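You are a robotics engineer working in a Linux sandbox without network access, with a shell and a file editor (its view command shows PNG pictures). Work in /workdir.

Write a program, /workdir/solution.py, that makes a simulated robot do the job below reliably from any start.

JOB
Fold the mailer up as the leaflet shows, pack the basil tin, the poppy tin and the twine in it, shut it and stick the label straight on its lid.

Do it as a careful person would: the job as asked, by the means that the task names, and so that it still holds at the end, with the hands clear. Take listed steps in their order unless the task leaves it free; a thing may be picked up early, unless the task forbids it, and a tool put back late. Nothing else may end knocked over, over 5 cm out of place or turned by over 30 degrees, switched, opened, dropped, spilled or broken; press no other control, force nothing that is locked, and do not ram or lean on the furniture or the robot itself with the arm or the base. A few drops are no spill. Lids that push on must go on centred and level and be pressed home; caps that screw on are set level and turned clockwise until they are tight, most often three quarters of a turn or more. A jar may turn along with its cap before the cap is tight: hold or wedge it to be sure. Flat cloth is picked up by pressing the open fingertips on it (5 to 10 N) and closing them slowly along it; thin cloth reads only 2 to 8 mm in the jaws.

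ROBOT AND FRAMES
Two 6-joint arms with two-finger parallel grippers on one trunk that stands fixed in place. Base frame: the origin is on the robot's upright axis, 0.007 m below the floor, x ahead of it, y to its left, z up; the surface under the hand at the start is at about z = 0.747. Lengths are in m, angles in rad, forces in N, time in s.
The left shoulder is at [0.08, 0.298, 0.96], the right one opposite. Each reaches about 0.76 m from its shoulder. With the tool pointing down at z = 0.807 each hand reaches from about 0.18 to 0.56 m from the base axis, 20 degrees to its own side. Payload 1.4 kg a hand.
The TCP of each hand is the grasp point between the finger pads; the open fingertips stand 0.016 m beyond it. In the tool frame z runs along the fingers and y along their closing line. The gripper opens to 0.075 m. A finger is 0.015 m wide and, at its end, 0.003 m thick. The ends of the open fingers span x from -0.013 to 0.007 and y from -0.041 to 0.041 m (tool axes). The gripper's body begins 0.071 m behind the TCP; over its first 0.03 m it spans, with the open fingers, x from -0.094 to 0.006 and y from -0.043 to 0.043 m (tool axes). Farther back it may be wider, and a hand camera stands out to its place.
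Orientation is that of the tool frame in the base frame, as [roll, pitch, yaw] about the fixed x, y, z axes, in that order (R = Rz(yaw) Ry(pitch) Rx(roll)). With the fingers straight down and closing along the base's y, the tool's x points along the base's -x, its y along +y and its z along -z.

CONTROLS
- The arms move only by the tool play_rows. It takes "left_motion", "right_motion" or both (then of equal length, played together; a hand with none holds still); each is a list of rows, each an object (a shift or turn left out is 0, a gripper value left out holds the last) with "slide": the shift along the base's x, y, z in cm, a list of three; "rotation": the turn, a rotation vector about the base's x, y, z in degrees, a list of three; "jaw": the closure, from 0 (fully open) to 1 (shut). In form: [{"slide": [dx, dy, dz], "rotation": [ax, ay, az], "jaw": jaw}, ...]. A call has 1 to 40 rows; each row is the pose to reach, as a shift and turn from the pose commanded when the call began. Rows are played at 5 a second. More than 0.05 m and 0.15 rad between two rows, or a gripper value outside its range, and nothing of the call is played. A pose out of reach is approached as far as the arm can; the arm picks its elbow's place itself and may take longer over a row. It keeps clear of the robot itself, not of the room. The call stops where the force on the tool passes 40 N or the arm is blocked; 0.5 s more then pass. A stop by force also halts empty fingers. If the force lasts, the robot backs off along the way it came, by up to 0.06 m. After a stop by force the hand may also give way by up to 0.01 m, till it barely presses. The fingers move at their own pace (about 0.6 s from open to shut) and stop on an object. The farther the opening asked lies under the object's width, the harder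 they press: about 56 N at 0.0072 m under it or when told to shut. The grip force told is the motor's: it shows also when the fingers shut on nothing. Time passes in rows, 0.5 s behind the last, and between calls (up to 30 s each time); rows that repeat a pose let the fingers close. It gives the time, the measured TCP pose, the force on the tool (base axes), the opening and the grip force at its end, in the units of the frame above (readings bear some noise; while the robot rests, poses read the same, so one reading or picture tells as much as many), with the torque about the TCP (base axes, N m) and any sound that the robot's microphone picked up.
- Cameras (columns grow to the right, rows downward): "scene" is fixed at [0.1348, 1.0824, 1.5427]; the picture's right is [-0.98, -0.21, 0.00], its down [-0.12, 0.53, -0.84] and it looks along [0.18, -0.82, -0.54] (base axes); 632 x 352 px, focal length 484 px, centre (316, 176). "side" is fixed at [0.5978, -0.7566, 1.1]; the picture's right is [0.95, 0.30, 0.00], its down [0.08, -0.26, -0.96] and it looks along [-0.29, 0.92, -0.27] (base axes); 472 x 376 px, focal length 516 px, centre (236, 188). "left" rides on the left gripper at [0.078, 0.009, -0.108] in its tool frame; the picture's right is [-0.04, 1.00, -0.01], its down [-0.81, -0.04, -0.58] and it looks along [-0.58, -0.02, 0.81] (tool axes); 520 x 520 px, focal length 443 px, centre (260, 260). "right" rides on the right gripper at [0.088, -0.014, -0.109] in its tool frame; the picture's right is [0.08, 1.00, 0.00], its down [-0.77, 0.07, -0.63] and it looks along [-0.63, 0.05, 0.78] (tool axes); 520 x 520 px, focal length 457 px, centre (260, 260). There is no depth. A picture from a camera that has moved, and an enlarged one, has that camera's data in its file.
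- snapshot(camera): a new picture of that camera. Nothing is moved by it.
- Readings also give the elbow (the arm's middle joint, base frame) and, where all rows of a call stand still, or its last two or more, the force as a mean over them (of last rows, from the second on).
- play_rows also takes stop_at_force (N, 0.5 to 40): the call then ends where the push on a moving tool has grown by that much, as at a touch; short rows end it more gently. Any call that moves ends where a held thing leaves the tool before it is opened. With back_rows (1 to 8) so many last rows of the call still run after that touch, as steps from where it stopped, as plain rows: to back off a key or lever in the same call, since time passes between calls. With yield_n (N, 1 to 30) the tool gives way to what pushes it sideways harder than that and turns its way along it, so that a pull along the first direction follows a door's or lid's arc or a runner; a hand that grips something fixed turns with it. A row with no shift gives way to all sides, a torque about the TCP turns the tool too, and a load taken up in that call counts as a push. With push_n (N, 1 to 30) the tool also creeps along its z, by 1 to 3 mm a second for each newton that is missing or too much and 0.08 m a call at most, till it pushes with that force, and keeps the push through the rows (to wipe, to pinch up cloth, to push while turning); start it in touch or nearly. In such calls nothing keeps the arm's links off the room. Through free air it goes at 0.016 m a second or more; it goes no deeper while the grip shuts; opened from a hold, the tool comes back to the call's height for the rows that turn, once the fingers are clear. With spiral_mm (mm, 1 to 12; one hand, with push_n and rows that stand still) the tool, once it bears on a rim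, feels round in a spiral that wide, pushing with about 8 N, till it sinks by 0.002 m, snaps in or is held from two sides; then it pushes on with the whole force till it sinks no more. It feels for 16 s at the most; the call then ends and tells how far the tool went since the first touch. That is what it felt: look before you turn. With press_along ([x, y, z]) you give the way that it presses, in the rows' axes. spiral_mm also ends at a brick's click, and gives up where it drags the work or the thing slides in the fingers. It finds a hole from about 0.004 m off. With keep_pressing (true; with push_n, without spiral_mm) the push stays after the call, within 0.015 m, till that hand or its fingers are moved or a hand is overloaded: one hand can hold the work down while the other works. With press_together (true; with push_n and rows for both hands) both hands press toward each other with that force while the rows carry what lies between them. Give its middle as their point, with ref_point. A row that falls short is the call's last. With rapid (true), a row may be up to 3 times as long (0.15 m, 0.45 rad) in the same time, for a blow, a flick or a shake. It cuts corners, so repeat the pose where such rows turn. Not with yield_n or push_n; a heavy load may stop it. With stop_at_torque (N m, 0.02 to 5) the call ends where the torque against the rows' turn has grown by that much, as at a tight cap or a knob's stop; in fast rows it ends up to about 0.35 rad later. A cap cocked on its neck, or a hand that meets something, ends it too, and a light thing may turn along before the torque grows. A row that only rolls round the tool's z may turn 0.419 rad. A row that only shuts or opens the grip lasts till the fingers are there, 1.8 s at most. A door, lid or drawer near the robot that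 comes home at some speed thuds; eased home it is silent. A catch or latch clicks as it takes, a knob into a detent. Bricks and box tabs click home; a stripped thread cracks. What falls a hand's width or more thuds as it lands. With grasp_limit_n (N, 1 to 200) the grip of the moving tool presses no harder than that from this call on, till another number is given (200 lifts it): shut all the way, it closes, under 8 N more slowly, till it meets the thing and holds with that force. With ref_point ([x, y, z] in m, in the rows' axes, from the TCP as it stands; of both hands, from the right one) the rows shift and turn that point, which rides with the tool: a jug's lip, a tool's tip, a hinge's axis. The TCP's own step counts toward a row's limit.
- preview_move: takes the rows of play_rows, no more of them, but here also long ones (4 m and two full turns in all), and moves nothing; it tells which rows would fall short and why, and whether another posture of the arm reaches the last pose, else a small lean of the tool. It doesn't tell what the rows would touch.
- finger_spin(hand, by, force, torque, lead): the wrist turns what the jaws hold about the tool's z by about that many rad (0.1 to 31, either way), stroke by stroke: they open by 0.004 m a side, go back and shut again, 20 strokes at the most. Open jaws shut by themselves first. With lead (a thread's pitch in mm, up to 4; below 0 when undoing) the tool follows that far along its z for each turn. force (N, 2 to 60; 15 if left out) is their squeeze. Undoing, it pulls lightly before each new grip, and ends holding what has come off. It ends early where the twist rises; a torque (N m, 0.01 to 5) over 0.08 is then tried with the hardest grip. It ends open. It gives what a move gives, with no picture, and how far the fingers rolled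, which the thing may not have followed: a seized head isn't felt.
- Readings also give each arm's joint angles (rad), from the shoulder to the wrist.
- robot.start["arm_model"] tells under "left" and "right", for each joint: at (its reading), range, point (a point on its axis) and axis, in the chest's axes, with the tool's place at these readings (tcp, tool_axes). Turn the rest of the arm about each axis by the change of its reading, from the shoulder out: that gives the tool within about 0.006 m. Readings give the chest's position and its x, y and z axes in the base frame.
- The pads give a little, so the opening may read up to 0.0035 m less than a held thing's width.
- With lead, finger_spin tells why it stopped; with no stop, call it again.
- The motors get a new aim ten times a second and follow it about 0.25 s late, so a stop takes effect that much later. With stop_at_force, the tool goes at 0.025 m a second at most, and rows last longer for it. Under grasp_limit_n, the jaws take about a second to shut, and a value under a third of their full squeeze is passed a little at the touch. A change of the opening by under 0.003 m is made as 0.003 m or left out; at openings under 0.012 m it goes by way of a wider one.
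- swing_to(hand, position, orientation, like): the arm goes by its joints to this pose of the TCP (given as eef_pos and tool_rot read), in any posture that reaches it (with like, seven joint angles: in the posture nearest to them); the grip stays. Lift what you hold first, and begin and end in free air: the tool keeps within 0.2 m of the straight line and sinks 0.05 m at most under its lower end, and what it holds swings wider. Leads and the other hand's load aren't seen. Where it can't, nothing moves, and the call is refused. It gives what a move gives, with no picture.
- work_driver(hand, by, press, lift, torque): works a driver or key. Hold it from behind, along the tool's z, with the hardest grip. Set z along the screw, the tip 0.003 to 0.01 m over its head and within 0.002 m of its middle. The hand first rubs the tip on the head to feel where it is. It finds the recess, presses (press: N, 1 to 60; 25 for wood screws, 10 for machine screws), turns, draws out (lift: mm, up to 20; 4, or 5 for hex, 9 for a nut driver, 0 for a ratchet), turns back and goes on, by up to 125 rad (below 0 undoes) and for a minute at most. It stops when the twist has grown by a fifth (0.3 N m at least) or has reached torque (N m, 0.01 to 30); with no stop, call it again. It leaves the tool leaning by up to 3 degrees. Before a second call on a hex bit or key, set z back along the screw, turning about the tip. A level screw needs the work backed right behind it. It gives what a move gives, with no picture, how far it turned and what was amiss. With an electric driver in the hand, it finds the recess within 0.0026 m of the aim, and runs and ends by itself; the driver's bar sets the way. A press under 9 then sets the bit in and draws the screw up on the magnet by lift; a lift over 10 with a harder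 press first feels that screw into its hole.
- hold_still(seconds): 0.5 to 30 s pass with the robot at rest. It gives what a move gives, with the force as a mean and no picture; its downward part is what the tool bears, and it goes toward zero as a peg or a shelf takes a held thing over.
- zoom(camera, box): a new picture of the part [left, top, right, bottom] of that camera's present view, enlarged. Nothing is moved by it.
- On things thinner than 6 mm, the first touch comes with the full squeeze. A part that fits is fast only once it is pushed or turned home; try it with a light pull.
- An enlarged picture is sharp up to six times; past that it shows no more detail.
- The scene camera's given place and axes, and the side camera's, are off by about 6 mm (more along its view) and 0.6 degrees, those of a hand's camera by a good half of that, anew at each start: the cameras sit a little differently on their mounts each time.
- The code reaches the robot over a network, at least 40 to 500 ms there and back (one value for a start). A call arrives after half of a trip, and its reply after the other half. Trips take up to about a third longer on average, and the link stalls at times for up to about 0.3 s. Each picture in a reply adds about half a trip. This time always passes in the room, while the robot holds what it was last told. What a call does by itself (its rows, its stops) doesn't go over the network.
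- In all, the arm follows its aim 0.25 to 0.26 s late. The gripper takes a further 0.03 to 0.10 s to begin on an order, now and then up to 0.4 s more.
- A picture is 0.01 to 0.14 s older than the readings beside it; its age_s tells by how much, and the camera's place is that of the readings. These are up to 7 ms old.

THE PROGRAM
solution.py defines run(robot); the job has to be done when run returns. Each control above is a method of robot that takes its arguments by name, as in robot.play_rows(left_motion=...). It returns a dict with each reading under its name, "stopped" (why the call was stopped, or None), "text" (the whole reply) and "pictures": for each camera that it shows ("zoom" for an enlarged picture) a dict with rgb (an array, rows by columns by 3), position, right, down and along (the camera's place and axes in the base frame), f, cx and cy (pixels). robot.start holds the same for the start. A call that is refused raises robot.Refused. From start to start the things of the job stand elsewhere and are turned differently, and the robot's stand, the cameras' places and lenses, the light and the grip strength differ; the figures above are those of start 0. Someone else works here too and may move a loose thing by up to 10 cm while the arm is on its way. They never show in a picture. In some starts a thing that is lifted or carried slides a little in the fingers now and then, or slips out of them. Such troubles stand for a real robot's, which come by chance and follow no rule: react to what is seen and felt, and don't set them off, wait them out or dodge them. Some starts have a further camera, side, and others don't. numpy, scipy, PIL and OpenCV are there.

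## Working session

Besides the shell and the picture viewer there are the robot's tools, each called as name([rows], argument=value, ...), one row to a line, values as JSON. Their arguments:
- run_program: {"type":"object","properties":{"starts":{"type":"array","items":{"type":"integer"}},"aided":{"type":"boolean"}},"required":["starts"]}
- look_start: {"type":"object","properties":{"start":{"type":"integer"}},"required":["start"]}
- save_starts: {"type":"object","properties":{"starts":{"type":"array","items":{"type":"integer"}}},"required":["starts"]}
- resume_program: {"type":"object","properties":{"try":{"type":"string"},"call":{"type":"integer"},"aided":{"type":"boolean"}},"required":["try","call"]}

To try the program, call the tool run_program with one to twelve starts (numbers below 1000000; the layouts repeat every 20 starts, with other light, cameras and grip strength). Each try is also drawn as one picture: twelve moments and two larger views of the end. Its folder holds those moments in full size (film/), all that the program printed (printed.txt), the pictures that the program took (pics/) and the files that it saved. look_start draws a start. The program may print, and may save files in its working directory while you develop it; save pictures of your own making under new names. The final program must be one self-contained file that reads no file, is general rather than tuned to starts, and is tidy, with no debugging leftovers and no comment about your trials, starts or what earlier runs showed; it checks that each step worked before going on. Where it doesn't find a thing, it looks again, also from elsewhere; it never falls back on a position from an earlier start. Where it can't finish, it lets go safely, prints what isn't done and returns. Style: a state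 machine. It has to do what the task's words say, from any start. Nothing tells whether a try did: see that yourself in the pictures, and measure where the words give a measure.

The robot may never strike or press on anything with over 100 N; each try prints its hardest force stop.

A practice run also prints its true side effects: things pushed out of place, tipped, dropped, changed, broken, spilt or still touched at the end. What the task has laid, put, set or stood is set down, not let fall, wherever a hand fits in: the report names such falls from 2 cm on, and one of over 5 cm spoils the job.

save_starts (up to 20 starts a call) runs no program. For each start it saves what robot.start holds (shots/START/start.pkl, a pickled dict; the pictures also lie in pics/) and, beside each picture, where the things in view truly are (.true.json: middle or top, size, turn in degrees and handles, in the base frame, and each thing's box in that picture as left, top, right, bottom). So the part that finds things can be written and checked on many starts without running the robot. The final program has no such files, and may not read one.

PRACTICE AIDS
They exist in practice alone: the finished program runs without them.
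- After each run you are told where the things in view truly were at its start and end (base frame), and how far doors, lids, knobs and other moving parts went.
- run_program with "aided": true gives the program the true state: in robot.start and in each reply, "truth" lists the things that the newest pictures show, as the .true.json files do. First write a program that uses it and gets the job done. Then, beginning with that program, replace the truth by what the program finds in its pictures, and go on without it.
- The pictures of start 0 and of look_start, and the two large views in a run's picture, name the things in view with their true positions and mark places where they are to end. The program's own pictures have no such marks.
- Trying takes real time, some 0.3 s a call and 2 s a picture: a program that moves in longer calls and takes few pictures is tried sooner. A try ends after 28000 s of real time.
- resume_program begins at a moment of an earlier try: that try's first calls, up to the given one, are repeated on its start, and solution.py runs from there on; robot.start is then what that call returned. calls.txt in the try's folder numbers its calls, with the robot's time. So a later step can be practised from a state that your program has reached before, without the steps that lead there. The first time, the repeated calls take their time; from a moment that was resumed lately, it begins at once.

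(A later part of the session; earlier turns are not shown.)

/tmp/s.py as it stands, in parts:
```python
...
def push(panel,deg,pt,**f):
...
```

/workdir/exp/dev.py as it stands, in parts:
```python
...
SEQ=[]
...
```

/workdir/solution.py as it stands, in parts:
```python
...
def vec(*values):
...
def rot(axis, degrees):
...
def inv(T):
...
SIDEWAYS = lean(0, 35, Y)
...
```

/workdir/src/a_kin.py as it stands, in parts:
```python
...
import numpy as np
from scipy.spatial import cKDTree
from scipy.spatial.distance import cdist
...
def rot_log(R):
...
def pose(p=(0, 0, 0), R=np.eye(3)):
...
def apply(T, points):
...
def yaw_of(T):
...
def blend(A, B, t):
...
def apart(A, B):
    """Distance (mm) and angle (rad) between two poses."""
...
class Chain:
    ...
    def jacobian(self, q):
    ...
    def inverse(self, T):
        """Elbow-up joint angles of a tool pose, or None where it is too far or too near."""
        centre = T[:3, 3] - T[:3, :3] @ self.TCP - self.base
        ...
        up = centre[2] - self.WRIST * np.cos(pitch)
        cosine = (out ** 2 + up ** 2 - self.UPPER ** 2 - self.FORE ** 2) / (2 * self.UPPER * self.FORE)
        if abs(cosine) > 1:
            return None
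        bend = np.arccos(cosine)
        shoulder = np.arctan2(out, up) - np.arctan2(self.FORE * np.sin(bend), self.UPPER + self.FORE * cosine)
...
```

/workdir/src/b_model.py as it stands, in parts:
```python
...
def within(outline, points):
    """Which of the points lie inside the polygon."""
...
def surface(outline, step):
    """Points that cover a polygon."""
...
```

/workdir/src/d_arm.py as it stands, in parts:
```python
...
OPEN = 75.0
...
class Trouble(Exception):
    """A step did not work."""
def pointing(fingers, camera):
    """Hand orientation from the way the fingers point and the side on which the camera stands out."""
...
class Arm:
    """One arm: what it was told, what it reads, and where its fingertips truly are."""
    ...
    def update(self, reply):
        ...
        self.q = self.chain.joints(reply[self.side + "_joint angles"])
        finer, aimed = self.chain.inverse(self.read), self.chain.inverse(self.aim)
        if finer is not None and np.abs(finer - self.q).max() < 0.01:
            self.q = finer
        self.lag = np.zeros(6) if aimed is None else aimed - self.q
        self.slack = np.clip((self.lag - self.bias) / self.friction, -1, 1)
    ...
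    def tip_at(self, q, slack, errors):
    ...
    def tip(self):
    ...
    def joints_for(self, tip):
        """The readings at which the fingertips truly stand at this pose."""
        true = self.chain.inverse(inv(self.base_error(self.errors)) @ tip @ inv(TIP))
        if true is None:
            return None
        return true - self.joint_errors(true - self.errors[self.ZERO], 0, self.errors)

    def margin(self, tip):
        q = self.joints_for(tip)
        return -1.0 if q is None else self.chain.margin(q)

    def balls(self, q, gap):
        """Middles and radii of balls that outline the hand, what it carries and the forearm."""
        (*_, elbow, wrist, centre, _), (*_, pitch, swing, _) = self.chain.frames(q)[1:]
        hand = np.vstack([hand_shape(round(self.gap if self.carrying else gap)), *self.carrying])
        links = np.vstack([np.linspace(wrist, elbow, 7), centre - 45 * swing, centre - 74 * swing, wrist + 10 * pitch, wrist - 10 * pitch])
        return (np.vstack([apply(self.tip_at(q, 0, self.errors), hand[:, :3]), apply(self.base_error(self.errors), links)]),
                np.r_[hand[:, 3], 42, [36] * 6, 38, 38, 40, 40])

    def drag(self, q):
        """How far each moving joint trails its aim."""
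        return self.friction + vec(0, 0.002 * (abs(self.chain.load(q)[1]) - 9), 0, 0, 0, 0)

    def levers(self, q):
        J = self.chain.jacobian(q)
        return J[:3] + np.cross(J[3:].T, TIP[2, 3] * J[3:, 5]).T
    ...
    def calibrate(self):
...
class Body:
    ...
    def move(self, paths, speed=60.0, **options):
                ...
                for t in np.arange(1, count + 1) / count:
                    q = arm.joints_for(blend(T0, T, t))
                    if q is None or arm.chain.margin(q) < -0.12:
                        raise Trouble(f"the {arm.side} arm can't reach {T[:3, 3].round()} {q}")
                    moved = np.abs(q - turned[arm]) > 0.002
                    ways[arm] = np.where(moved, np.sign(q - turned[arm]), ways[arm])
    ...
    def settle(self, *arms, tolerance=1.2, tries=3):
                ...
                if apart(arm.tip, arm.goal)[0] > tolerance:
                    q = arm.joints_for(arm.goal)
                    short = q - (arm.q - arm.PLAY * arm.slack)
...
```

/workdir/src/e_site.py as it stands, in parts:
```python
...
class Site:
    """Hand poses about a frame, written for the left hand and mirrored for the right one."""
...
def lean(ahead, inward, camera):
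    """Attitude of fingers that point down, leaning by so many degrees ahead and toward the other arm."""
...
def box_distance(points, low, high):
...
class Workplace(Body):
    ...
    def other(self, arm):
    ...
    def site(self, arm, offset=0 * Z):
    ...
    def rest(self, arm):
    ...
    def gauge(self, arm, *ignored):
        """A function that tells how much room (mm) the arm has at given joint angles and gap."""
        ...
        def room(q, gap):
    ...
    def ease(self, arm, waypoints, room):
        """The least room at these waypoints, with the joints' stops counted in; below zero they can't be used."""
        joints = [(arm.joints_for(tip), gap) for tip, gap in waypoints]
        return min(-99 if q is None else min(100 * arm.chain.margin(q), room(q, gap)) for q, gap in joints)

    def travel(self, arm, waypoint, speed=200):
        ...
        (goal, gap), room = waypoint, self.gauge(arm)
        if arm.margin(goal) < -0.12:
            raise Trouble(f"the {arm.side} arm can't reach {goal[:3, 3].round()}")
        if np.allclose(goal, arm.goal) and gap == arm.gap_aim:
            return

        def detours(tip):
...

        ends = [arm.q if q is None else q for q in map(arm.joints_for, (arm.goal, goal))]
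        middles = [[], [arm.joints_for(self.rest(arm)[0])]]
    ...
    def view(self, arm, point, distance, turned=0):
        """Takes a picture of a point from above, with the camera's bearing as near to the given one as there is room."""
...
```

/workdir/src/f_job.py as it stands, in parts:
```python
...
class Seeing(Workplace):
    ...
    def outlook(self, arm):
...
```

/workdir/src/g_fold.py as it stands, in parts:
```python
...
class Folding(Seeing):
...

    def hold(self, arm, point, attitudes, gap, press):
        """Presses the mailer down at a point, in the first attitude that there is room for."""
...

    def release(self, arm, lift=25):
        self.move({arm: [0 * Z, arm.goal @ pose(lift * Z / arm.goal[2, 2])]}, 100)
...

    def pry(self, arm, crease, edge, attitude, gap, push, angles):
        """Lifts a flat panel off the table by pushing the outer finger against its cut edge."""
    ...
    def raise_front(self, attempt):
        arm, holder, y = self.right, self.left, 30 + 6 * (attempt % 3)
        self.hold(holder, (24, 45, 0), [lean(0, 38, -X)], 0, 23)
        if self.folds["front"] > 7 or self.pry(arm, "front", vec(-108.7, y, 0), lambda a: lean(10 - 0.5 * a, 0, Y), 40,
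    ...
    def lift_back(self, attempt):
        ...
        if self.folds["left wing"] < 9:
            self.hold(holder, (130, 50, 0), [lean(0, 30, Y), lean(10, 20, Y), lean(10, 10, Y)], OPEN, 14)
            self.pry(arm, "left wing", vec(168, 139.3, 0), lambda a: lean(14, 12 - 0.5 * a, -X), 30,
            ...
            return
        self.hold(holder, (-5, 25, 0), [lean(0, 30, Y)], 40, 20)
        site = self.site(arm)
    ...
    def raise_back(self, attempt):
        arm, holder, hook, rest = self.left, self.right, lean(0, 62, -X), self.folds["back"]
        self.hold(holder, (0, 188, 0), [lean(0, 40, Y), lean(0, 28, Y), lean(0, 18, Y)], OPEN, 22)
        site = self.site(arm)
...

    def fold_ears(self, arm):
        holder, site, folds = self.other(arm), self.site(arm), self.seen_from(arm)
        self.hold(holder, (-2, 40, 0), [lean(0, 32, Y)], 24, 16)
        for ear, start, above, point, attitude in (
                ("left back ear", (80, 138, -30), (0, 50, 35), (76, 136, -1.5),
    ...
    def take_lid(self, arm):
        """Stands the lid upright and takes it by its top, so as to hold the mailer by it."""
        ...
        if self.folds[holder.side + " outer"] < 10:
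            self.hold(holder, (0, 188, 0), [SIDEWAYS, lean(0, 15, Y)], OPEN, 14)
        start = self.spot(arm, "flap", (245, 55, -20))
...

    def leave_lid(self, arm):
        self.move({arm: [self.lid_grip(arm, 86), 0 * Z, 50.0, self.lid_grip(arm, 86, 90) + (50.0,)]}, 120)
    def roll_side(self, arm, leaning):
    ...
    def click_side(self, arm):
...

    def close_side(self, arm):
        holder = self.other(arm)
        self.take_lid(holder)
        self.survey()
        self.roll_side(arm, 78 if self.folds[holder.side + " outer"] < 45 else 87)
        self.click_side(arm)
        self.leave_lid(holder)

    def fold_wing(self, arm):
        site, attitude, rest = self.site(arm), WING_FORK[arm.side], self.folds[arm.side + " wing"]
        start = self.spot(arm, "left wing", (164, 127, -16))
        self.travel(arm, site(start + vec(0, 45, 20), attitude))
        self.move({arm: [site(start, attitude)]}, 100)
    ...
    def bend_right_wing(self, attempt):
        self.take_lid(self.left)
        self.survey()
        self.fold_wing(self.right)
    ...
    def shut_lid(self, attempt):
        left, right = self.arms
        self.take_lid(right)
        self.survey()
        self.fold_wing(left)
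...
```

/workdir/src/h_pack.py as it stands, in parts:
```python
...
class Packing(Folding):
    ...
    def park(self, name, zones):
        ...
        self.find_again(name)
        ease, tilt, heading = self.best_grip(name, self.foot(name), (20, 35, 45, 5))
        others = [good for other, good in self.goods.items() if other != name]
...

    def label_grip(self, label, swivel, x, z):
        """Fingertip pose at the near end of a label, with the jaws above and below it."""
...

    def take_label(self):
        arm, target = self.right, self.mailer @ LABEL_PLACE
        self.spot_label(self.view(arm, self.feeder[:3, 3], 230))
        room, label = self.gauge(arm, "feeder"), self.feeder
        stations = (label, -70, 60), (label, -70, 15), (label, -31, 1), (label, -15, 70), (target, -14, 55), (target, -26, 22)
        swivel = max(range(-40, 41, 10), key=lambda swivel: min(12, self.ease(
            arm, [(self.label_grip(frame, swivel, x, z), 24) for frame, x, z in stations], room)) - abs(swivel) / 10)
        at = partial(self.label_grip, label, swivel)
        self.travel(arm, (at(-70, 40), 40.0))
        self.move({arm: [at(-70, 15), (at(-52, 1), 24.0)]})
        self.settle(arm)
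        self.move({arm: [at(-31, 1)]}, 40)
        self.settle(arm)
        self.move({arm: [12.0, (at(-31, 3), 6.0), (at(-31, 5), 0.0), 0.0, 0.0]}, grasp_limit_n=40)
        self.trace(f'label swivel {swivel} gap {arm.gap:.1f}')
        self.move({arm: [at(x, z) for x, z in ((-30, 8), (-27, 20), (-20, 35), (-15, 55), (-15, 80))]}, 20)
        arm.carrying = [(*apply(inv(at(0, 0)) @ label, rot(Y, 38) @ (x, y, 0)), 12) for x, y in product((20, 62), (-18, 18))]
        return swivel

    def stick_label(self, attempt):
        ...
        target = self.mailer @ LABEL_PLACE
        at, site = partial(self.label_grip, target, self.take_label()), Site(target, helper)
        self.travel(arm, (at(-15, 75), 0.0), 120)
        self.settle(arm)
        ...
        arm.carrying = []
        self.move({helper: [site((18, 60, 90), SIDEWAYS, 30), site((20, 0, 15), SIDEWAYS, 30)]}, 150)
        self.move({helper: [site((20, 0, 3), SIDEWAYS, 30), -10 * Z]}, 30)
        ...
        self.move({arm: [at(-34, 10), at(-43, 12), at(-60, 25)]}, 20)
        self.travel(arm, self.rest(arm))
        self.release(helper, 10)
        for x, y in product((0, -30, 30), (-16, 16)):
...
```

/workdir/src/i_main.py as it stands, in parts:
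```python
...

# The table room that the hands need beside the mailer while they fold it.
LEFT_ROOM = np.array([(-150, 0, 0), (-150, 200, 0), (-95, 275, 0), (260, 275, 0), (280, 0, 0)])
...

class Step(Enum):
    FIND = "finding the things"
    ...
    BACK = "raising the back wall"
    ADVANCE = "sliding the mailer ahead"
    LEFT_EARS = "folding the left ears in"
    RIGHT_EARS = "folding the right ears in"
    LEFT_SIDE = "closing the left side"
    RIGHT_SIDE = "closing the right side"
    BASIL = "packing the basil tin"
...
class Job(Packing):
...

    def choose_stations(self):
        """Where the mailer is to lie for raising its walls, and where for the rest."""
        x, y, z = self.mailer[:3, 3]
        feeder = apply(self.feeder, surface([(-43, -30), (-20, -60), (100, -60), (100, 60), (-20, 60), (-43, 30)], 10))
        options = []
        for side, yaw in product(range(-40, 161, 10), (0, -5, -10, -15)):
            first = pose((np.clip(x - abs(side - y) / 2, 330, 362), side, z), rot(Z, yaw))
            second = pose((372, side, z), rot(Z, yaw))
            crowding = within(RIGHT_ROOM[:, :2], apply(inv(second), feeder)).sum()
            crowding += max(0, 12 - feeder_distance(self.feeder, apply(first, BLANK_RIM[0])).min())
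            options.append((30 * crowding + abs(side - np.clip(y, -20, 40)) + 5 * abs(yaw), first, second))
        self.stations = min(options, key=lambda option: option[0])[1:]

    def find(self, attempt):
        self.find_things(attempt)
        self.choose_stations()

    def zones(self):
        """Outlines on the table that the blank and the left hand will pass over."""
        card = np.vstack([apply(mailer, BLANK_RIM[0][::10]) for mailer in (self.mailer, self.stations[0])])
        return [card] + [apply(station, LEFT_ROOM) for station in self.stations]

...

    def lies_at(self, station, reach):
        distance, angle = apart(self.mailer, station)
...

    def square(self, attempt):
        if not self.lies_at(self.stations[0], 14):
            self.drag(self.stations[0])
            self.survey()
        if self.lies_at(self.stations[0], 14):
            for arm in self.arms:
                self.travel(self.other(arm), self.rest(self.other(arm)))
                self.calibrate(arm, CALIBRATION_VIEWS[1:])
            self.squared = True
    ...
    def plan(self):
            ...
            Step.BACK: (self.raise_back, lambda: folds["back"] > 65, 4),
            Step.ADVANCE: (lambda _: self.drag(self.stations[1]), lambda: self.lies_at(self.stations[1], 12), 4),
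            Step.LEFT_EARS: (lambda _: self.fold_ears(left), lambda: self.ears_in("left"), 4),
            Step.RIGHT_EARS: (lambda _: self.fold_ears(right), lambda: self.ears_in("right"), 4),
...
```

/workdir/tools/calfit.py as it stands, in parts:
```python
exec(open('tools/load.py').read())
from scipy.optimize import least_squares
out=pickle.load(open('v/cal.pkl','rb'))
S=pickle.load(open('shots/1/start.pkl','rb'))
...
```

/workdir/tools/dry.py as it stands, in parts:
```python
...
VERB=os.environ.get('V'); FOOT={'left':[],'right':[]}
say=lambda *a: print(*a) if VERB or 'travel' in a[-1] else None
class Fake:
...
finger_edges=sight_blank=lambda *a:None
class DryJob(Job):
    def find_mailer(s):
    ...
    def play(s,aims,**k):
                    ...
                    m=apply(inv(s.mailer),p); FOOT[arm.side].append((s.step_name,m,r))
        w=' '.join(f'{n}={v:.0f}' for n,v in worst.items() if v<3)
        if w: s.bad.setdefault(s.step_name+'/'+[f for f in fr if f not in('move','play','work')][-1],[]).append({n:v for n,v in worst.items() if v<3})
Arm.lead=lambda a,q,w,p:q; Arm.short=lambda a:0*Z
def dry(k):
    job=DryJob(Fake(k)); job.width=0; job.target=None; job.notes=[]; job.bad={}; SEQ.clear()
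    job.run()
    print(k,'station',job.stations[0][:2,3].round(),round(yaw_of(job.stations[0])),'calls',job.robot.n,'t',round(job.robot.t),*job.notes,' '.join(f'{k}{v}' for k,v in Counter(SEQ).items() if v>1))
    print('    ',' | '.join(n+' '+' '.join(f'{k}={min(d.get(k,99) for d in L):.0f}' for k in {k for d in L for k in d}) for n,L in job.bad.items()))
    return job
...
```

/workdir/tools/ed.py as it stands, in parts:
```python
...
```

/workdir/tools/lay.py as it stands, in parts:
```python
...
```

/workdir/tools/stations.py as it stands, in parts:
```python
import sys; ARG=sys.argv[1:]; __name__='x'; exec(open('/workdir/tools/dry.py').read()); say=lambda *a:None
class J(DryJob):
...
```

```bash
cd /workdir && python3 - <<'E'
exec(open('/workdir/tools/ed.py').read())
ed('a','from scipy.spatial import cKDTree','from scipy.optimize import least_squares\nfrom scipy.spatial import cKDTree',
'''"""Elbow-up joint angles of a tool pose, or None where it is too far or too near."""''','''"""Elbow-up joint angles of a tool pose; too far out, the elbow comes out straight, beyond its stop."""''',
'''        cosine = (out ** 2 + up ** 2 - self.UPPER ** 2 - self.FORE ** 2) / (2 * self.UPPER * self.FORE)
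        if abs(cosine) > 1:
            return None
''','''        cosine = np.clip((out ** 2 + up ** 2 - self.UPPER ** 2 - self.FORE ** 2) / (2 * self.UPPER * self.FORE), -1, 1)
''')
ed('d','''        finer, aimed = self.chain.inverse(self.read), self.chain.inverse(self.aim)
        if finer is not None and np.abs''','''        finer = self.chain.inverse(self.read)
        if np.abs''','np.zeros(6) if aimed is None else aimed - self.q','self.chain.inverse(self.aim) - self.q',
'''        if true is None:
            return None
''','',
('    def margin(self, tip)','    def balls'),'''    def margin(self, tip):
        return self.chain.margin(self.joints_for(tip))

    def joints_near(self, tip):
        """The same, but clear of the joints' stops: where need be the hand turns a little about its fingertips."""
        def misfit(q):
            T = self.tip_at(q, 0, self.errors)
            return np.r_[(T - tip)[:3, 3], 15 * rot_log(T[:3, :3] @ tip[:3, :3].T)]

        q, bounds = self.joints_for(tip), (self.chain.low + 0.08, self.chain.high - 0.08)
        if self.chain.margin(q) < 0.08:
            q = least_squares(misfit, np.clip(q, *bounds), lambda q: np.vstack([self.levers(q), 15 * self.chain.jacobian(q)[3:]]),
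                              bounds, "dogbox", xtol=1e-4, max_nfev=60).x
            if np.any(apart(self.tip_at(q, 0, self.errors), tip) > vec(3, 0.5)):
                raise Trouble(f"the {self.side} arm can't reach {tip[:3, 3].round()}")
        return q

''',
'''                    q = arm.joints_for(blend(T0, T, t))
                    if q is None or arm.chain.margin(q) < -0.12:
                        raise Trouble(f"the {arm.side} arm can't reach {T[:3, 3].round()} {q}")
''','''                    q = arm.joints_near(blend(T0, T, t))
''','q = arm.joints_for(arm.goal)','q = arm.joints_near(arm.goal)')
ed('e','min(-99 if q is None else min(100 * arm.chain.margin(q), room(q, gap)) for q, gap in joints)','min(min(200 * (arm.chain.margin(q) - 0.05), room(q, gap)) for q, gap in joints)',
'''        if arm.margin(goal) < -0.12:
            raise Trouble(f"the {arm.side} arm can't reach {goal[:3, 3].round()}")
''','','[arm.q if q is None else q for q in map(arm.joints_for, (arm.goal, goal))]','[arm.joints_near(arm.goal), arm.joints_near(goal)]')
ed('f','''        for arm in self.arms:
            if not arm.push.any() and''','''        for arm in sorted(self.arms, key=lambda arm: -self.ease(arm, [self.outlook(arm)], self.gauge(arm))):
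            if not arm.push.any() and''')
ed('g','''        self.hold(holder, (-2, 40, 0), [lean(0, 32, Y)], 24, 16)
        for ear''','''        self.hold(holder, (-2, 48, 0), [lean(0, 32, Y)], 24, 16)
        for ear''',
'    def leave_lid(','''    def slide(self, arm, station):
        """Takes the mailer to a station by its lid, and looks where it has got to."""
        if not self.lies_at(station, 8):
            self.move({arm: [0 * Z, station @ inv(self.mailer) @ arm.goal, -4 * Z]}, 50)
            self.mailer = station
        self.survey()

    def lies_at(self, station, reach):
        distance, angle = apart(self.mailer, station)
        return distance < reach and np.degrees(angle) < reach / 3

    def leave_lid(''',
('    def close_side','    def fold_wing'),'''    def close_side(self, arm):
        holder = self.other(arm)
        self.take_lid(holder)
        self.slide(holder, self.stations[arm.side])
        self.roll_side(arm, 78 if self.folds[holder.side + " outer"] < 45 else 87)
        self.click_side(arm)
        self.survey()
        if arm is self.right:
            self.slide(holder, self.stations["left"])
        self.leave_lid(holder)

''','''self.take_lid(self.left)
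        self.survey()''','''self.take_lid(self.left)
        self.slide(self.left, self.stations["left"])''','''self.take_lid(right)
        self.survey()''','''self.take_lid(right)
        self.slide(right, self.stations["left"])''')
ed('h','(20, 35, 45, 5))','(20, 35, 45, 5, -18))','self.gauge(arm, "feeder"), self.feeder','self.gauge(arm, "feeder", "arm"), self.feeder',
'''        self.spot_label(self.view(arm, self.feeder''','''        self.travel(self.left, self.site(self.left)((-10, 190, 150), lean(0, 25, Y), OPEN))
        self.spot_label(self.view(arm, self.feeder''','site((18, 60, 90), SIDEWAYS, 30)','site((18, 70, 60), SIDEWAYS, 30)')
ed('i',('# The table room','class Step'),'''# The room that the left hand needs beside the mailer, and that which has to be free of the feeder at each station.
LEFT_ROOM = np.array([(-120, 0, 0), (-120, 255, 0), (-35, 293, 0), (35, 293, 0), (270, 243, 0), (270, 0, 0)])
RIGHT_ROOM = {"walls": [(-125, 0), (-125, -268), (68, -268), (68, -170), (225, -155), (280, -95), (280, 0)],
              "left": [(-125, 0), (-125, -240), (68, -240), (68, -165), (110, -165), (110, 0)],
              "right": [(-140, 0), (-140, -378), (92, -378), (92, -245), (142, -245), (142, 0)]}


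''',
('    def choose_stations','    def find('),'''    def choose_stations(self):
        """Where the mailer is to lie for raising its walls, for the work on its right side, and for all the rest."""
        x, y, z = self.mailer[:3, 3]
        feeder = apply(self.feeder, surface([(-43, -30), (-20, -60), (100, -60), (100, 60), (-20, 60), (-43, 30)], 6))

        def nearest(name, wish, ahead, turning):
            def cost(station):
                crowding = within(RIGHT_ROOM[name], apply(inv(station), feeder)).sum()
                return 12 * crowding + abs(station[1, 3] - wish) + turning * abs(yaw_of(station))

            return min((pose((ahead(side), side, z), rot(Z, yaw)) for side, yaw in product(range(-20, 131, 5), range(0, -16, -3))),
                       key=cost)

        walls = nearest("walls", np.clip(y, -15, 20), lambda side: np.clip(x - abs(side - y) / 2, 332, 355), 12)
        left = nearest("left", min(walls[1, 3], 20), lambda side: 372, 30)
        self.stations = {"walls": walls, "left": left, "right": nearest("right", left[1, 3], lambda side: 372, 6)}

''','(self.mailer, self.stations[0])','(self.mailer, self.stations["walls"])','for station in self.stations]','for station in self.stations.values()]',
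('    def lies_at','    def square'),'',
('    def square','    squared'),'''    def square(self, attempt):
        self.bring(self.stations["walls"])
        for arm in self.arms:
            self.travel(self.other(arm), self.rest(self.other(arm)))
            self.calibrate(arm, CALIBRATION_VIEWS[1:])
        self.squared = True

''',
'''    ADVANCE = "sliding the mailer ahead"
    LEFT_EARS = "folding the left ears in"
    RIGHT_EARS = "folding the right ears in"
''','''    RIGHT_EARS = "folding the right ears in"
    LEFT_EARS = "folding the left ears in"
''',('            Step.ADVANCE','            Step.LEFT_EARS'),'')
ed('g','    def pry(','''    def bring(self, station):
        for _ in range(4):
            if self.lies_at(station, 12):
                return
            self.drag(station)
            self.survey()

    def pry(''','''    def fold_ears(self, arm):
''','''    def fold_ears(self, arm):
        self.bring(self.stations[arm.side])
''')
ed('tools/dry.py',"{n:v for n,v in worst.items() if v<3})","{n:v for n,v in worst.items() if v<lim(n)})","for n,v in worst.items() if v<3)","for n,v in worst.items() if v<lim(n))",
"class DryJob","lim=lambda n: -8 if 'hands' in n or 'tin' in n else 0\n_jn=Arm.joints_near; DEV={}\ndef jn(a,T):\n    q=_jn(a,T); k=SEQ[-1]+a.side[0]; DEV[k]=max(DEV.get(k,0),np.degrees(apart(a.tip_at(q,0,a.errors),T)[1])); return q\nArm.joints_near=jn\nclass DryJob",
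"'station',job.stations[0][:2,3].round(),round(yaw_of(job.stations[0])),'calls',job.robot.n,'t',round(job.robot.t),*job.notes,","*['%d,%d,%d'%(*T[:2,3],round(yaw_of(T))) for T in job.stations.values()],*job.notes,*['%s~%d'%kv for kv in DEV.items() if kv[1]>3],","SEQ.clear()","SEQ.clear(); DEV.clear()",
"    print('    ',' | '","    if job.bad: print('    ',' | '","print(*a) if VERB or 'travel' in a[-1] else None","print(*a) if VERB else None")
E
cat > dryall <<'E'
#!/bin/bash
cd /workdir; export OMP_NUM_THREADS=1; (python3 tools/dry.py 0 1 2 3 4 5 6 7 8 9 > /tmp/a.txt 2>&1 &  python3 tools/dry.py 10 11 12 13 14 15 16 17 18 19 > /tmp/b.txt 2>&1; wait); cat /tmp/a.txt /tmp/b.txt | sed 's/;.*//' | cut -c1-220 | awk '!s[$0]++'
E
chmod +x dryall; ./dryall
```

```text
0 332,15,0 372,15,0 372,50,-3 b[455 370] t[560 370] CLEAR2 LIFT2
     RIGHT_EARS/sweep r:hands=-10 l:hands=-10 | LEFT_EARS/sweep r:hands=-10 l:hands=-10
1 355,15,0 372,30,0 372,90,-9 b[490 400] p[385 430] LEFT_EARSl~3 CLEAR2 LIFT2
     LIFT/sweep r:hands=-14 l:hands=-14 | LIFT/pry r:hands=-14 l:hands=-14 | RIGHT_EARS/sweep r:hands=-10 l:hands=-10 | LEFT_EARS/sweep r:hands=-10 l:hands=-10
2 341,-10,0 372,-10,0 372,5,-15 p[525 310] t[420 340] b[490 400] CLEAR3 LIFT2
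     RIGHT_EARS/sweep r:hands=-10 l:hands=-10 | LEFT_EARS/sweep r:hands=-10 l:hands=-10 | RIGHT_SIDE/travel r:stand=-0 | RIGHT_SIDE/roll_side r:stand=-1
3 355,-15,0 372,-15,0 372,-15,0 b[455 310] t[560 310] CLEAR2 LIFT2
4 332,20,0 372,20,0 372,20,0 b[525 340] LIFT2
5 346,-15,0 372,-15,0 372,0,0 b[455 340] p[350 340] CLEAR2 LIFT2
6 347,80,0 372,20,0 372,20,0 t[420 430] LIFT2
Trouble in sticking the label on: the right hand has no free way to [ 250. -430.  985.]
Not done: sticking the label on
7 332,-15,0 372,-15,0 372,-15,0 b[455 310] p[560 310] t[350 340] CLEAR3 LIFT2
     RIGHT_EARS/sweep r:hands=-10 l:hands=-10 | LEFT_EARS/sweep r:hands=-10 l:hands=-10 | LABEL/travel r:hands=-13 | LABEL/stick_label r:hands=-14
8 332,35,0 372,25,0 372,65,-15 b[560 340] p[455 400] t[350 400] CLEAR3 LIFT2
     RIGHT_EARS/sweep r:hands=-10 l:hands=-10 | LEFT_EARS/sweep r:hands=-10 l:hands=-10 | RIGHT_SIDE/travel r:stand=-1 | RIGHT_SIDE/roll_side r:stand=-1
9 332,40,0 372,40,0 372,90,-15 p[560 370] LEFT_EARSl~5 LIFT2
     LIFT/sweep r:hands=-18 l:hands=-18 | LIFT/pry r:hands=-18 l:hands=-18 | RIGHT_EARS/sweep r:hands=-10 l:hands=-10 | LEFT_EARS/sweep r:hands=-10 l:hands=-10 | RIGHT_SIDE/travel r:stand=-1 | RIGHT_SIDE/roll_side r:stan
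10 355,15,0 372,15,0 372,50,-6 t[455 370] p[560 340] b[350 370] CLEAR2 LIFT2 BASIL2
11 339,-15,0 372,-15,0 372,-15,0 p[455 310] t[455 310] LIFT2 TWINE2
12 332,-15,0 372,-15,0 372,0,-12 b[490 310] p[385 340] t[455 310] CLEAR2 LIFT2 TWINE2
13 332,-15,0 372,-15,0 372,-15,0 b[455 310] t[350 340] CLEAR2 LIFT2
14 355,20,0 372,20,0 372,70,0 b[560 370] p[455 400] t[350 400] CLEAR3 LIFT2
15 332,50,0 372,30,0 372,40,-12 t[455 370] p[560 340] LEFT_EARSl~3 CLEAR2 LIFT2
16 332,85,0 372,125,0 372,125,-15 b[525 430] p[455 490] LEFT_EARSl~22 LEFT_SIDEr~4 CLEAR2 LIFT2
     LIFT/sweep r:hands=-21 l:hands=-21 | LIFT/pry r:hands=-21 l:hands=-21 | RIGHT_EARS/sweep r:hands=-10 l:hands=-10 | LEFT_EARS/sweep r:hands=-10 l:hands=-10 | RIGHT_SIDE/travel r:stand=-1 | RIGHT_SIDE/roll_side r:stan
17 355,-10,0 372,-10,0 372,30,0 b[560 340] p[455 370] t[350 370] CLEAR3 LIFT2
18 335,-5,0 372,-5,0 372,-5,0 p[490 310] t[385 340] b[560 370] CLEAR3 LIFT2
19 332,-15,0 372,-15,0 372,30,0 p[525 340] b[420 370] t[490 430] LABELr~28 CLEAR3 LIFT2
```

```bash
cd /workdir && cat > /tmp/t.py <<'E'
__name__='x'; exec(open('/workdir/tools/dry.py').read())
job=DryJob(Fake(0)); L,R=job.arms; job.mailer=pose((372,0,743))
PS=range(-60,91,15); print('           ',*['%5d'%p for p in PS])
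def m(B,pts,tilt,psi,cam):
    o=[]
    for x,z in pts:
        q=R.joints_for(B@pose((x,0,z),rot(Y,tilt)@rot(Z,psi)@pointing(X,cam*Y))); d=np.minimum(q-R.chain.low,R.chain.high-q); p,r=R.balls(q,24)
        o+=[(round(100*d.min()),str(d.argmin())),((box_distance(p,(-200,-440,0),(156,440,843))-r).min(),'s')]
    v,k=min(o); return '%3d#%s'%(v,k) if v>-30 else '    .'
for cam in(-1,1):
  for tilt in (32,42):
    print('T',cam,tilt,'   ',*[m(pose((372,-17,798)),[(-15,75),(-27,10),(-60,25)],tilt,p,cam) for p in PS])
    for s in ((3,7,8,11,13,16,17,19) if cam<0 and tilt==32 else (7,19)): print('%2d'%s,cam,tilt,'  ',*[m(lab(s),[(-70,30),(-31,1),(-15,70)],tilt,p,cam) for p in PS])
E
python3 /tmp/t.py
```

```text
              -60   -45   -30   -15     0    15    30    45    60    75    90
T -1 32         .     .  23#s  27#s  28#s  28#s  28#s   8#3 -25#3     .     .
 3 -1 32     41#4  53#5  48#5  43#5  37#5  28#5  12#5 -20#5     .     .     .
 7 -1 32    -12#3   2#3   5#5 -13#5     .     .     .     .     .     .     .
 8 -1 32        .  26#3  44#4  52#4  32#2   8#2  -9#2 -15#2  -9#3  10#2     .
11 -1 32     22#5  22#5  17#5   6#5 -12#5     .     .     .     .     .     .
13 -1 32     40#4  53#5  47#5  40#5  31#5  17#5  -8#5     .     .     .     .
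16 -1 32        .     .  37#3  51#4  64#4  54#2  34#2  20#3   1#3 -17#3     .
17 -1 32     45#5  41#5  35#5  27#5  13#5 -10#5     .     .     .     .     .
19 -1 32        .     .     .     .     .     .     . -26#5     .     .     .
T -1 42         .     .  21#3  54#s  56#s  49#s  39#2  23#2   7#3 -26#3     .
 7 -1 42      9#5   6#5  -3#5 -21#5     .     .     .     .     .     .     .
19 -1 42        .     .     .     .     .     .     .     .     .     .     .
T 1 32         .     .     .     .     . -11#5   7#5 -14#3 -22#3 -26#3     .
 7 1 32     -9#3  17#3  38#2  62#2  58#4  50#4  13#3     .     .     .     .
19 1 32        . -21#3  -2#s   3#s  16#s  31#3   0#3     .     .     .     .
T 1 42         .     .     .     .     . -18#5  -1#5   8#5  -2#3 -16#3     .
 7 1 42     18#3  28#2  46#2  71#2  76#4  67#4  13#3     .     .     .     .
19 1 42        . -10#2   7#s  18#s  34#s  41#3   8#3 -25#3     .     .     .
```

```bash
cd /workdir && python3 - <<'E'
exec(open('/workdir/tools/ed.py').read())
ed('h',('    def label_grip','        self.travel(arm, (at(-70, 40)'),'''    def take_label(self):
        """Peels the label off the feeder by its near end. Gives the fingertips' pose in the label's frame."""
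        arm, target = self.right, self.mailer @ LABEL_PLACE
        self.travel(self.left, self.site(self.left)((10, 190, 150), lean(0, 30, Y), OPEN))
        self.spot_label(self.view(arm, self.feeder[:3, 3], 230))
        room, label, options = self.gauge(arm, "feeder", "arm"), self.feeder, []
        places = (label, -70, 30), (label, -31, 1), (label, -15, 70), (target, -15, 75), (target, -60, 25), (target, -27, 22)
        for camera, swivel in product((-Y, Y), range(-30, 36, 5)):
            R = rot(Y, 32) @ rot(Z, swivel) @ pointing(X, camera)
            ease = self.ease(arm, [(frame @ pose((x, 0, z), R), 24) for frame, x, z in places], room)
            options.append((min(12, ease) - abs(swivel) / 10, R, swivel, camera))
        _, R, swivel, camera = max(options, key=lambda option: option[0])

        def at(x, z):
            return label @ pose((x, 0, z), R)

''','{swivel} gap','{swivel} {camera[1]} gap','        return swivel','        return pose(R=R)',
'''        at, site = partial(self.label_grip, target, self.take_label()), Site(target, helper)
''','''        grip, site = self.take_label(), Site(target, helper)

        def at(x, z):
            return target @ pose((x, 0, z)) @ grip

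''')
ed('g',('    def hold(','    def release'),'''    def hold(self, arm, gap, press, *options):
        """Presses the mailer down, by the first pair of point and attitude that there is room for."""
        site, room = self.site(arm), self.gauge(arm, "card")
        point, attitude = max(options, key=lambda option: min(12, self.ease(arm, [site(*option, gap)], room)))
        self.travel(arm, site(point + 20 * Z, attitude, gap))
        self.move({arm: [site(point + 3 * Z, attitude, gap), -press * Z]}, 50)

''',
'(holder, (24, 45, 0), [lean(0, 38, -X)], 0, 23)','(holder, 0, 23, ((24, 45, 0), lean(0, 38, -X)))',
'(holder, (130, 50, 0), [lean(0, 30, Y), lean(10, 20, Y), lean(10, 10, Y)], OPEN, 14)','(holder, OPEN, 14, ((130, 50, 0), lean(0, 30, Y)), ((105, 50, 0), lean(5, 28, Y)),\n                      ((125, 72, 0), lean(10, 12, Y)), ((90, 50, 0), lean(8, 25, Y)))',
'(holder, (-5, 25, 0), [lean(0, 30, Y)], 40, 20)','(holder, 40, 20, ((-5, 25, 0), lean(0, 30, Y)))',
'(holder, (0, 188, 0), [lean(0, 40, Y), lean(0, 28, Y), lean(0, 18, Y)], OPEN, 22)','(holder, OPEN, 22, *(((0, 188, 0), lean(0, inward, Y)) for inward in (40, 28, 18)))',
'(holder, (-2, 48, 0), [lean(0, 32, Y)], 24, 16)','(holder, 24, 16, ((-2, 48, 0), lean(0, 32, Y)))',
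'(holder, (-2, 40, 0), [lean(0, 32, Y)], 24, 16)','(holder, 24, 16, ((-2, 40, 0), lean(0, 32, Y)))',
'(holder, (0, 188, 0), [SIDEWAYS, lean(0, 15, Y)], OPEN, 14)','(holder, OPEN, 14, ((0, 188, 0), SIDEWAYS), ((0, 188, 0), lean(0, 15, Y)))')
ed('e',"""        if np.allclose(goal, arm.goal) and gap == arm.gap_aim:
            return
""","""        if np.allclose(goal, arm.goal) and gap == arm.gap_aim:
            return
""")
E
python3 tools/dry.py 7 16 19 9 | cut -c1-300; V=1 python3 tools/dry.py 0 | grep -B1 travel; ./mk
```

```text
Trouble in sticking the label on: the right hand has no free way to [ 250. -430.  985.]
Not done: sticking the label on
7 332,-15,0 372,-15,0 372,-15,0 b[455 310] p[560 310] t[350 340] CLEAR3 LIFT2
     RIGHT_EARS/sweep r:hands=-10 l:hands=-10 | LEFT_EARS/sweep r:hands=-10 l:hands=-10
16 332,85,0 372,125,0 372,125,-15 b[525 430] p[455 490] LEFT_EARSl~22 LEFT_SIDEr~4 CLEAR2 LIFT2
     RIGHT_EARS/sweep r:hands=-10 l:hands=-10 | LEFT_EARS/sweep r:hands=-10 l:hands=-10 | RIGHT_SIDE/travel r:stand=-1 | RIGHT_SIDE/roll_side r:stand=-1
Trouble in sticking the label on: the right hand has no free way to [ 250. -430.  985.]
Not done: sticking the label on
19 332,-15,0 372,-15,0 372,30,0 p[525 340] b[420 370] t[490 430] CLEAR3 LIFT2
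     RIGHT_EARS/sweep r:hands=-10 l:hands=-10 | LEFT_EARS/sweep r:hands=-10 l:hands=-10
9 332,40,0 372,40,0 372,90,-15 p[560 370] LEFT_EARSl~5 LIFT2
     RIGHT_EARS/sweep r:hands=-10 l:hands=-10 | LEFT_EARS/sweep r:hands=-10 l:hands=-10 | RIGHT_SIDE/travel r:stand=-1 | RIGHT_SIDE/roll_side r:stand=-1
    dragged [array([0., 0., 0.]), array([0., 0., 0.])]
    left travel spare 2 ends 91 1
--
RIGHT_SIDE
    right travel spare 1 ends 75 2
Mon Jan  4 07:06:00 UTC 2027
```

```bash
cd /workdir && python3 - <<'E'
exec(open('/workdir/tools/ed.py').read())
ed('h','''        self.travel(arm, self.rest(arm))
        self.release(helper, 10)''','''        self.move({arm: [pose((30, -160, 60)) @ arm.goal]}, 120)
        self.release(helper, 10)''')
E
python3 tools/dry.py 7 19 8 | cut -c1-300; ./mk
```

```text
7 332,-15,0 372,-15,0 372,-15,0 b[455 310] p[560 310] t[350 340] LABELr~9 CLEAR3 LIFT2
     RIGHT_EARS/sweep r:hands=-10 l:hands=-10 | LEFT_EARS/sweep r:hands=-10 l:hands=-10
19 332,-15,0 372,-15,0 372,30,0 p[525 340] b[420 370] t[490 430] LABELr~9 CLEAR3 LIFT2
     RIGHT_EARS/sweep r:hands=-10 l:hands=-10 | LEFT_EARS/sweep r:hands=-10 l:hands=-10
8 332,35,0 372,25,0 372,65,-15 b[560 340] p[455 400] t[350 400] CLEAR3 LIFT2
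     RIGHT_EARS/sweep r:hands=-10 l:hands=-10 | LEFT_EARS/sweep r:hands=-10 l:hands=-10 | RIGHT_SIDE/travel r:stand=-1 | RIGHT_SIDE/roll_side r:stand=-1 | LABEL/stick_label l:hands=-15
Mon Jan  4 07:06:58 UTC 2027
```

run_program(starts=[11,0], aided=true)

```text
start 11: the program ran to its end; ended at 712 s after 295 calls; force stops 0; side effects: none; picture: runs/067_start11/film.png
truly, at the start (base frame, m): mailer middle [0.361, -0.058, 0.743], turned -74.0 degrees; basil tin middle [0.692, 0.145, 0.751], turned -6.0 degrees; mailer inside top [0.365, -0.057, 0.744], turned -74.0 degrees; poppy tin middle [0.63, 0.215, 0.751], turned 133.0 degrees; twine middle [0.678, 0.315, 0.751], turned 63.0 degrees; label middle [0.569, -0.436, 0.816], turned -69.0 degrees; mailer right outer wall middle [0.398, -0.184, 0.743], turned to -0.0 degrees (shut 90.0, open 0.0); mailer right front ear middle [0.319, -0.2, 0.743], turned to -0.0 degrees (shut 90.0, open 0.0); mailer right wall top middle [0.406, -0.214, 0.743], turned to 0.0 degrees (shut 90.0, open 0.0); mailer right inner wall middle [0.415, -0.243, 0.743], turned to 0.0 degrees (shut 90.0, open 0.0); mailer front wall middle [0.283, -0.081, 0.743], turned to -0.0 degrees (shut 90.0, open 0.0); mailer right back ear middle [0.472, -0.154, 0.743], turned to 0.0 degrees (shut 90.0, open 0.0); mailer back wall middle [0.439, -0.035, 0.743], turned to -0.0 degrees (shut 90.0, open 0.0); mailer right lid wing middle [0.548, -0.12, 0.743], turned to 0.0 degrees (shut 90.0, open 0.0); mailer lid middle [0.516, -0.013, 0.743], turned to -0.0 degrees (shut 90.0, open 0.0); mailer left front ear middle [0.249, 0.037, 0.743], turned to -0.0 degrees (shut 90.0, open 0.0)
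truly, at the end (base frame, m): mailer middle [0.364, -0.011, 0.743], turned -89.0 degrees; basil tin middle [0.692, 0.145, 0.751], turned -6.0 degrees; mailer inside top [0.368, -0.011, 0.744], turned -89.0 degrees; poppy tin middle [0.444, 0.314, 0.751], turned 134.0 degrees; twine middle [0.678, 0.315, 0.751], turned 63.0 degrees; label middle [0.569, -0.436, 0.816], turned -69.0 degrees; mailer right inner wall middle [0.368, -0.203, 0.743], turned to 0.0 degrees (shut 90.0, open 0.0); mailer right wall top middle [0.367, -0.173, 0.743], turned to -0.0 degrees (shut 90.0, open 0.0); mailer left inner wall middle [0.359, 0.181, 0.743], turned to 0.0 degrees (shut 90.0, open 0.0); mailer right front ear middle [0.286, -0.136, 0.743], turned to 1.2 degrees (shut 90.0, open 0.0); mailer right outer wall middle [0.367, -0.142, 0.743], turned to 0.0 degrees (shut 90.0, open 0.0); mailer left wall top middle [0.36, 0.151, 0.743], turned to -0.0 degrees (shut 90.0, open 0.0); mailer right lid wing middle [0.461, -0.121, 0.843], turned to 0.0 degrees (shut 90.0, open 0.0); mailer right back ear middle [0.408, -0.114, 0.776], turned to 80.6 degrees (shut 90.0, open 0.0); mailer left front ear middle [0.281, 0.111, 0.743], turned to 0.0 degrees (shut 90.0, open 0.0); mailer left lid wing middle [0.45, 0.102, 0.846], turned to 21.7 degrees (shut 90.0, open 0.0)
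truly, parts that move: mailer right outer wall turns from 90 (shut) to 0 (open) degrees: -0 at the start, -0 to 3.5 on the way, 0 at the end; mailer right front ear turns from 90 (shut) to 0 (open) degrees: -0 at the start, -0 to 2.4 on the way, 1.2 at the end; mailer right wall top turns from 90 (shut) to 0 (open) degrees: 0 at the start, -0.3 to 3.1 on the way, -0 at the end; mailer right inner wall turns from 90 (shut) to 0 (open) degrees: 0 at the start, 0 to 2.8 on the way, 0 at the end; mailer front wall turns from 90 (shut) to 0 (open) degrees: -0 at the start, -0 to 4.4 on the way, 0 at the end; mailer right back ear turns from 90 (shut) to 0 (open) degrees: 0 at the start, -6.3 to 150 on the way, 80.6 at the end; mailer back wall turns from 90 (shut) to 0 (open) degrees: -0 at the start, -0 to 125.8 on the way, 67.8 at the end; mailer right lid wing turns from 90 (shut) to 0 (open) degrees: 0 at the start, 0 to 0 on the way, 0 at the end
Not done: folding the right ears in; folding the left ears in; closing the left side; closing the right side; packing the basil tin; packing the poppy tin; packing the twine; folding the lid's right wing in; shutting the lid; sticking the label on
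FIND CLEAR SQUARE FRONT2 LIFT2 BACK RIGHT_EARS4

start 0: the program ran to its end; ended at 552 s after 252 calls; force stops 0; side effects: none; picture: runs/067_start0/film.png
truly, at the start (base frame, m): mailer middle [0.306, 0.013, 0.749], turned -95.0 degrees; basil tin middle [0.525, 0.293, 0.756], turned -100.0 degrees; mailer inside top [0.31, 0.013, 0.75], turned -95.0 degrees; poppy tin middle [0.252, 0.364, 0.756], turned 78.0 degrees; twine middle [0.325, 0.318, 0.757], turned 119.0 degrees; label middle [0.506, -0.265, 0.822], turned -91.0 degrees; mailer front wall middle [0.225, 0.02, 0.749], turned to -0.0 degrees (shut 90.0, open 0.0); mailer right front ear middle [0.217, -0.103, 0.749], turned to -0.0 degrees (shut 90.0, open 0.0); mailer right outer wall middle [0.296, -0.117, 0.749], turned to -0.0 degrees (shut 90.0, open 0.0); mailer back wall middle [0.388, 0.007, 0.749], turned to -0.0 degrees (shut 90.0, open 0.0); mailer right wall top middle [0.294, -0.148, 0.749], turned to 0.0 degrees (shut 90.0, open 0.0); mailer right back ear middle [0.376, -0.116, 0.749], turned to 0.0 degrees (shut 90.0, open 0.0); mailer right inner wall middle [0.291, -0.178, 0.749], turned to 0.0 degrees (shut 90.0, open 0.0); mailer left inner wall middle [0.322, 0.205, 0.749], turned to 0.0 degrees (shut 90.0, open 0.0); mailer left front ear middle [0.236, 0.143, 0.749], turned to -0.0 degrees (shut 90.0, open 0.0); mailer left outer wall middle [0.317, 0.144, 0.749], turned to -0.0 degrees (shut 90.0, open 0.0)
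truly, at the end (base frame, m): mailer middle [0.324, 0.025, 0.749], turned -95.0 degrees; basil tin middle [0.557, 0.34, 0.756], turned -100.0 degrees; mailer inside top [0.328, 0.025, 0.75], turned -95.0 degrees; poppy tin middle [0.252, 0.364, 0.756], turned 78.0 degrees; twine middle [0.451, 0.367, 0.757], turned 120.0 degrees; label middle [0.506, -0.265, 0.822], turned -91.0 degrees; mailer left inner wall middle [0.34, 0.217, 0.749], turned to 0.1 degrees (shut 90.0, open 0.0); mailer left wall top middle [0.338, 0.187, 0.749], turned to -0.1 degrees (shut 90.0, open 0.0); mailer right inner wall middle [0.307, -0.166, 0.749], turned to 0.1 degrees (shut 90.0, open 0.0); mailer left front ear middle [0.254, 0.155, 0.749], turned to 0.0 degrees (shut 90.0, open 0.0); mailer left outer wall middle [0.335, 0.156, 0.749], turned to 0.0 degrees (shut 90.0, open 0.0); mailer right wall top middle [0.31, -0.136, 0.749], turned to -0.1 degrees (shut 90.0, open 0.0); label feeder middle [0.546, -0.266, 0.785], turned -91.0 degrees; mailer right outer wall middle [0.312, -0.105, 0.749], turned to 0.0 degrees (shut 90.0, open 0.0); mailer left back ear middle [0.414, 0.142, 0.749], turned to 0.0 degrees (shut 90.0, open 0.0); mailer right front ear middle [0.233, -0.091, 0.749], turned to 0.0 degrees (shut 90.0, open 0.0)
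truly, parts that move: mailer front wall turns from 90 (shut) to 0 (open) degrees: -0 at the start, -0 to 12.6 on the way, 0.1 at the end; mailer right front ear turns from 90 (shut) to 0 (open) degrees: -0 at the start, -0 to -0 on the way, 0 at the end; mailer right outer wall turns from 90 (shut) to 0 (open) degrees: -0 at the start, -0 to -0 on the way, 0 at the end; mailer back wall turns from 90 (shut) to 0 (open) degrees: -0 at the start, -0 to -0 on the way, 0 at the end; mailer right wall top turns from 90 (shut) to 0 (open) degrees: 0 at the start, -0.1 to 0 on the way, -0.1 at the end; mailer right back ear turns from 90 (shut) to 0 (open) degrees: 0 at the start, 0 to 0 on the way, 0 at the end; mailer right inner wall turns from 90 (shut) to 0 (open) degrees: 0 at the start, 0 to 0.1 on the way, 0.1 at the end; mailer left inner wall turns from 90 (shut) to 0 (open) degrees: 0 at the start, 0 to 0.1 on the way, 0.1 at the end
Trouble in raising the front wall: a move ended early: out of reach
Trouble in raising the front wall: a move ended early: out of reach
Trouble in raising the front wall: a move ended early: out of reach
Trouble in raising the front wall: a move ended early: out of reach
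Trouble in raising the front wall: a move ended early: out of reach
Trouble in raising the front wall: a move ended early: out of reach
Trouble in raising the front wall: a move ended early: out of reach
Not done: raising the front wall; lifting the lid off the table; raising the back wall; folding the right ears in; folding the left ears in; closing the left side; closing the right side; packing the basil tin; packing the poppy tin; packing the twine; folding the lid's right wing in; shutting the lid; sticking the label on
FIND CLEAR2 SQUARE FRONT8
```

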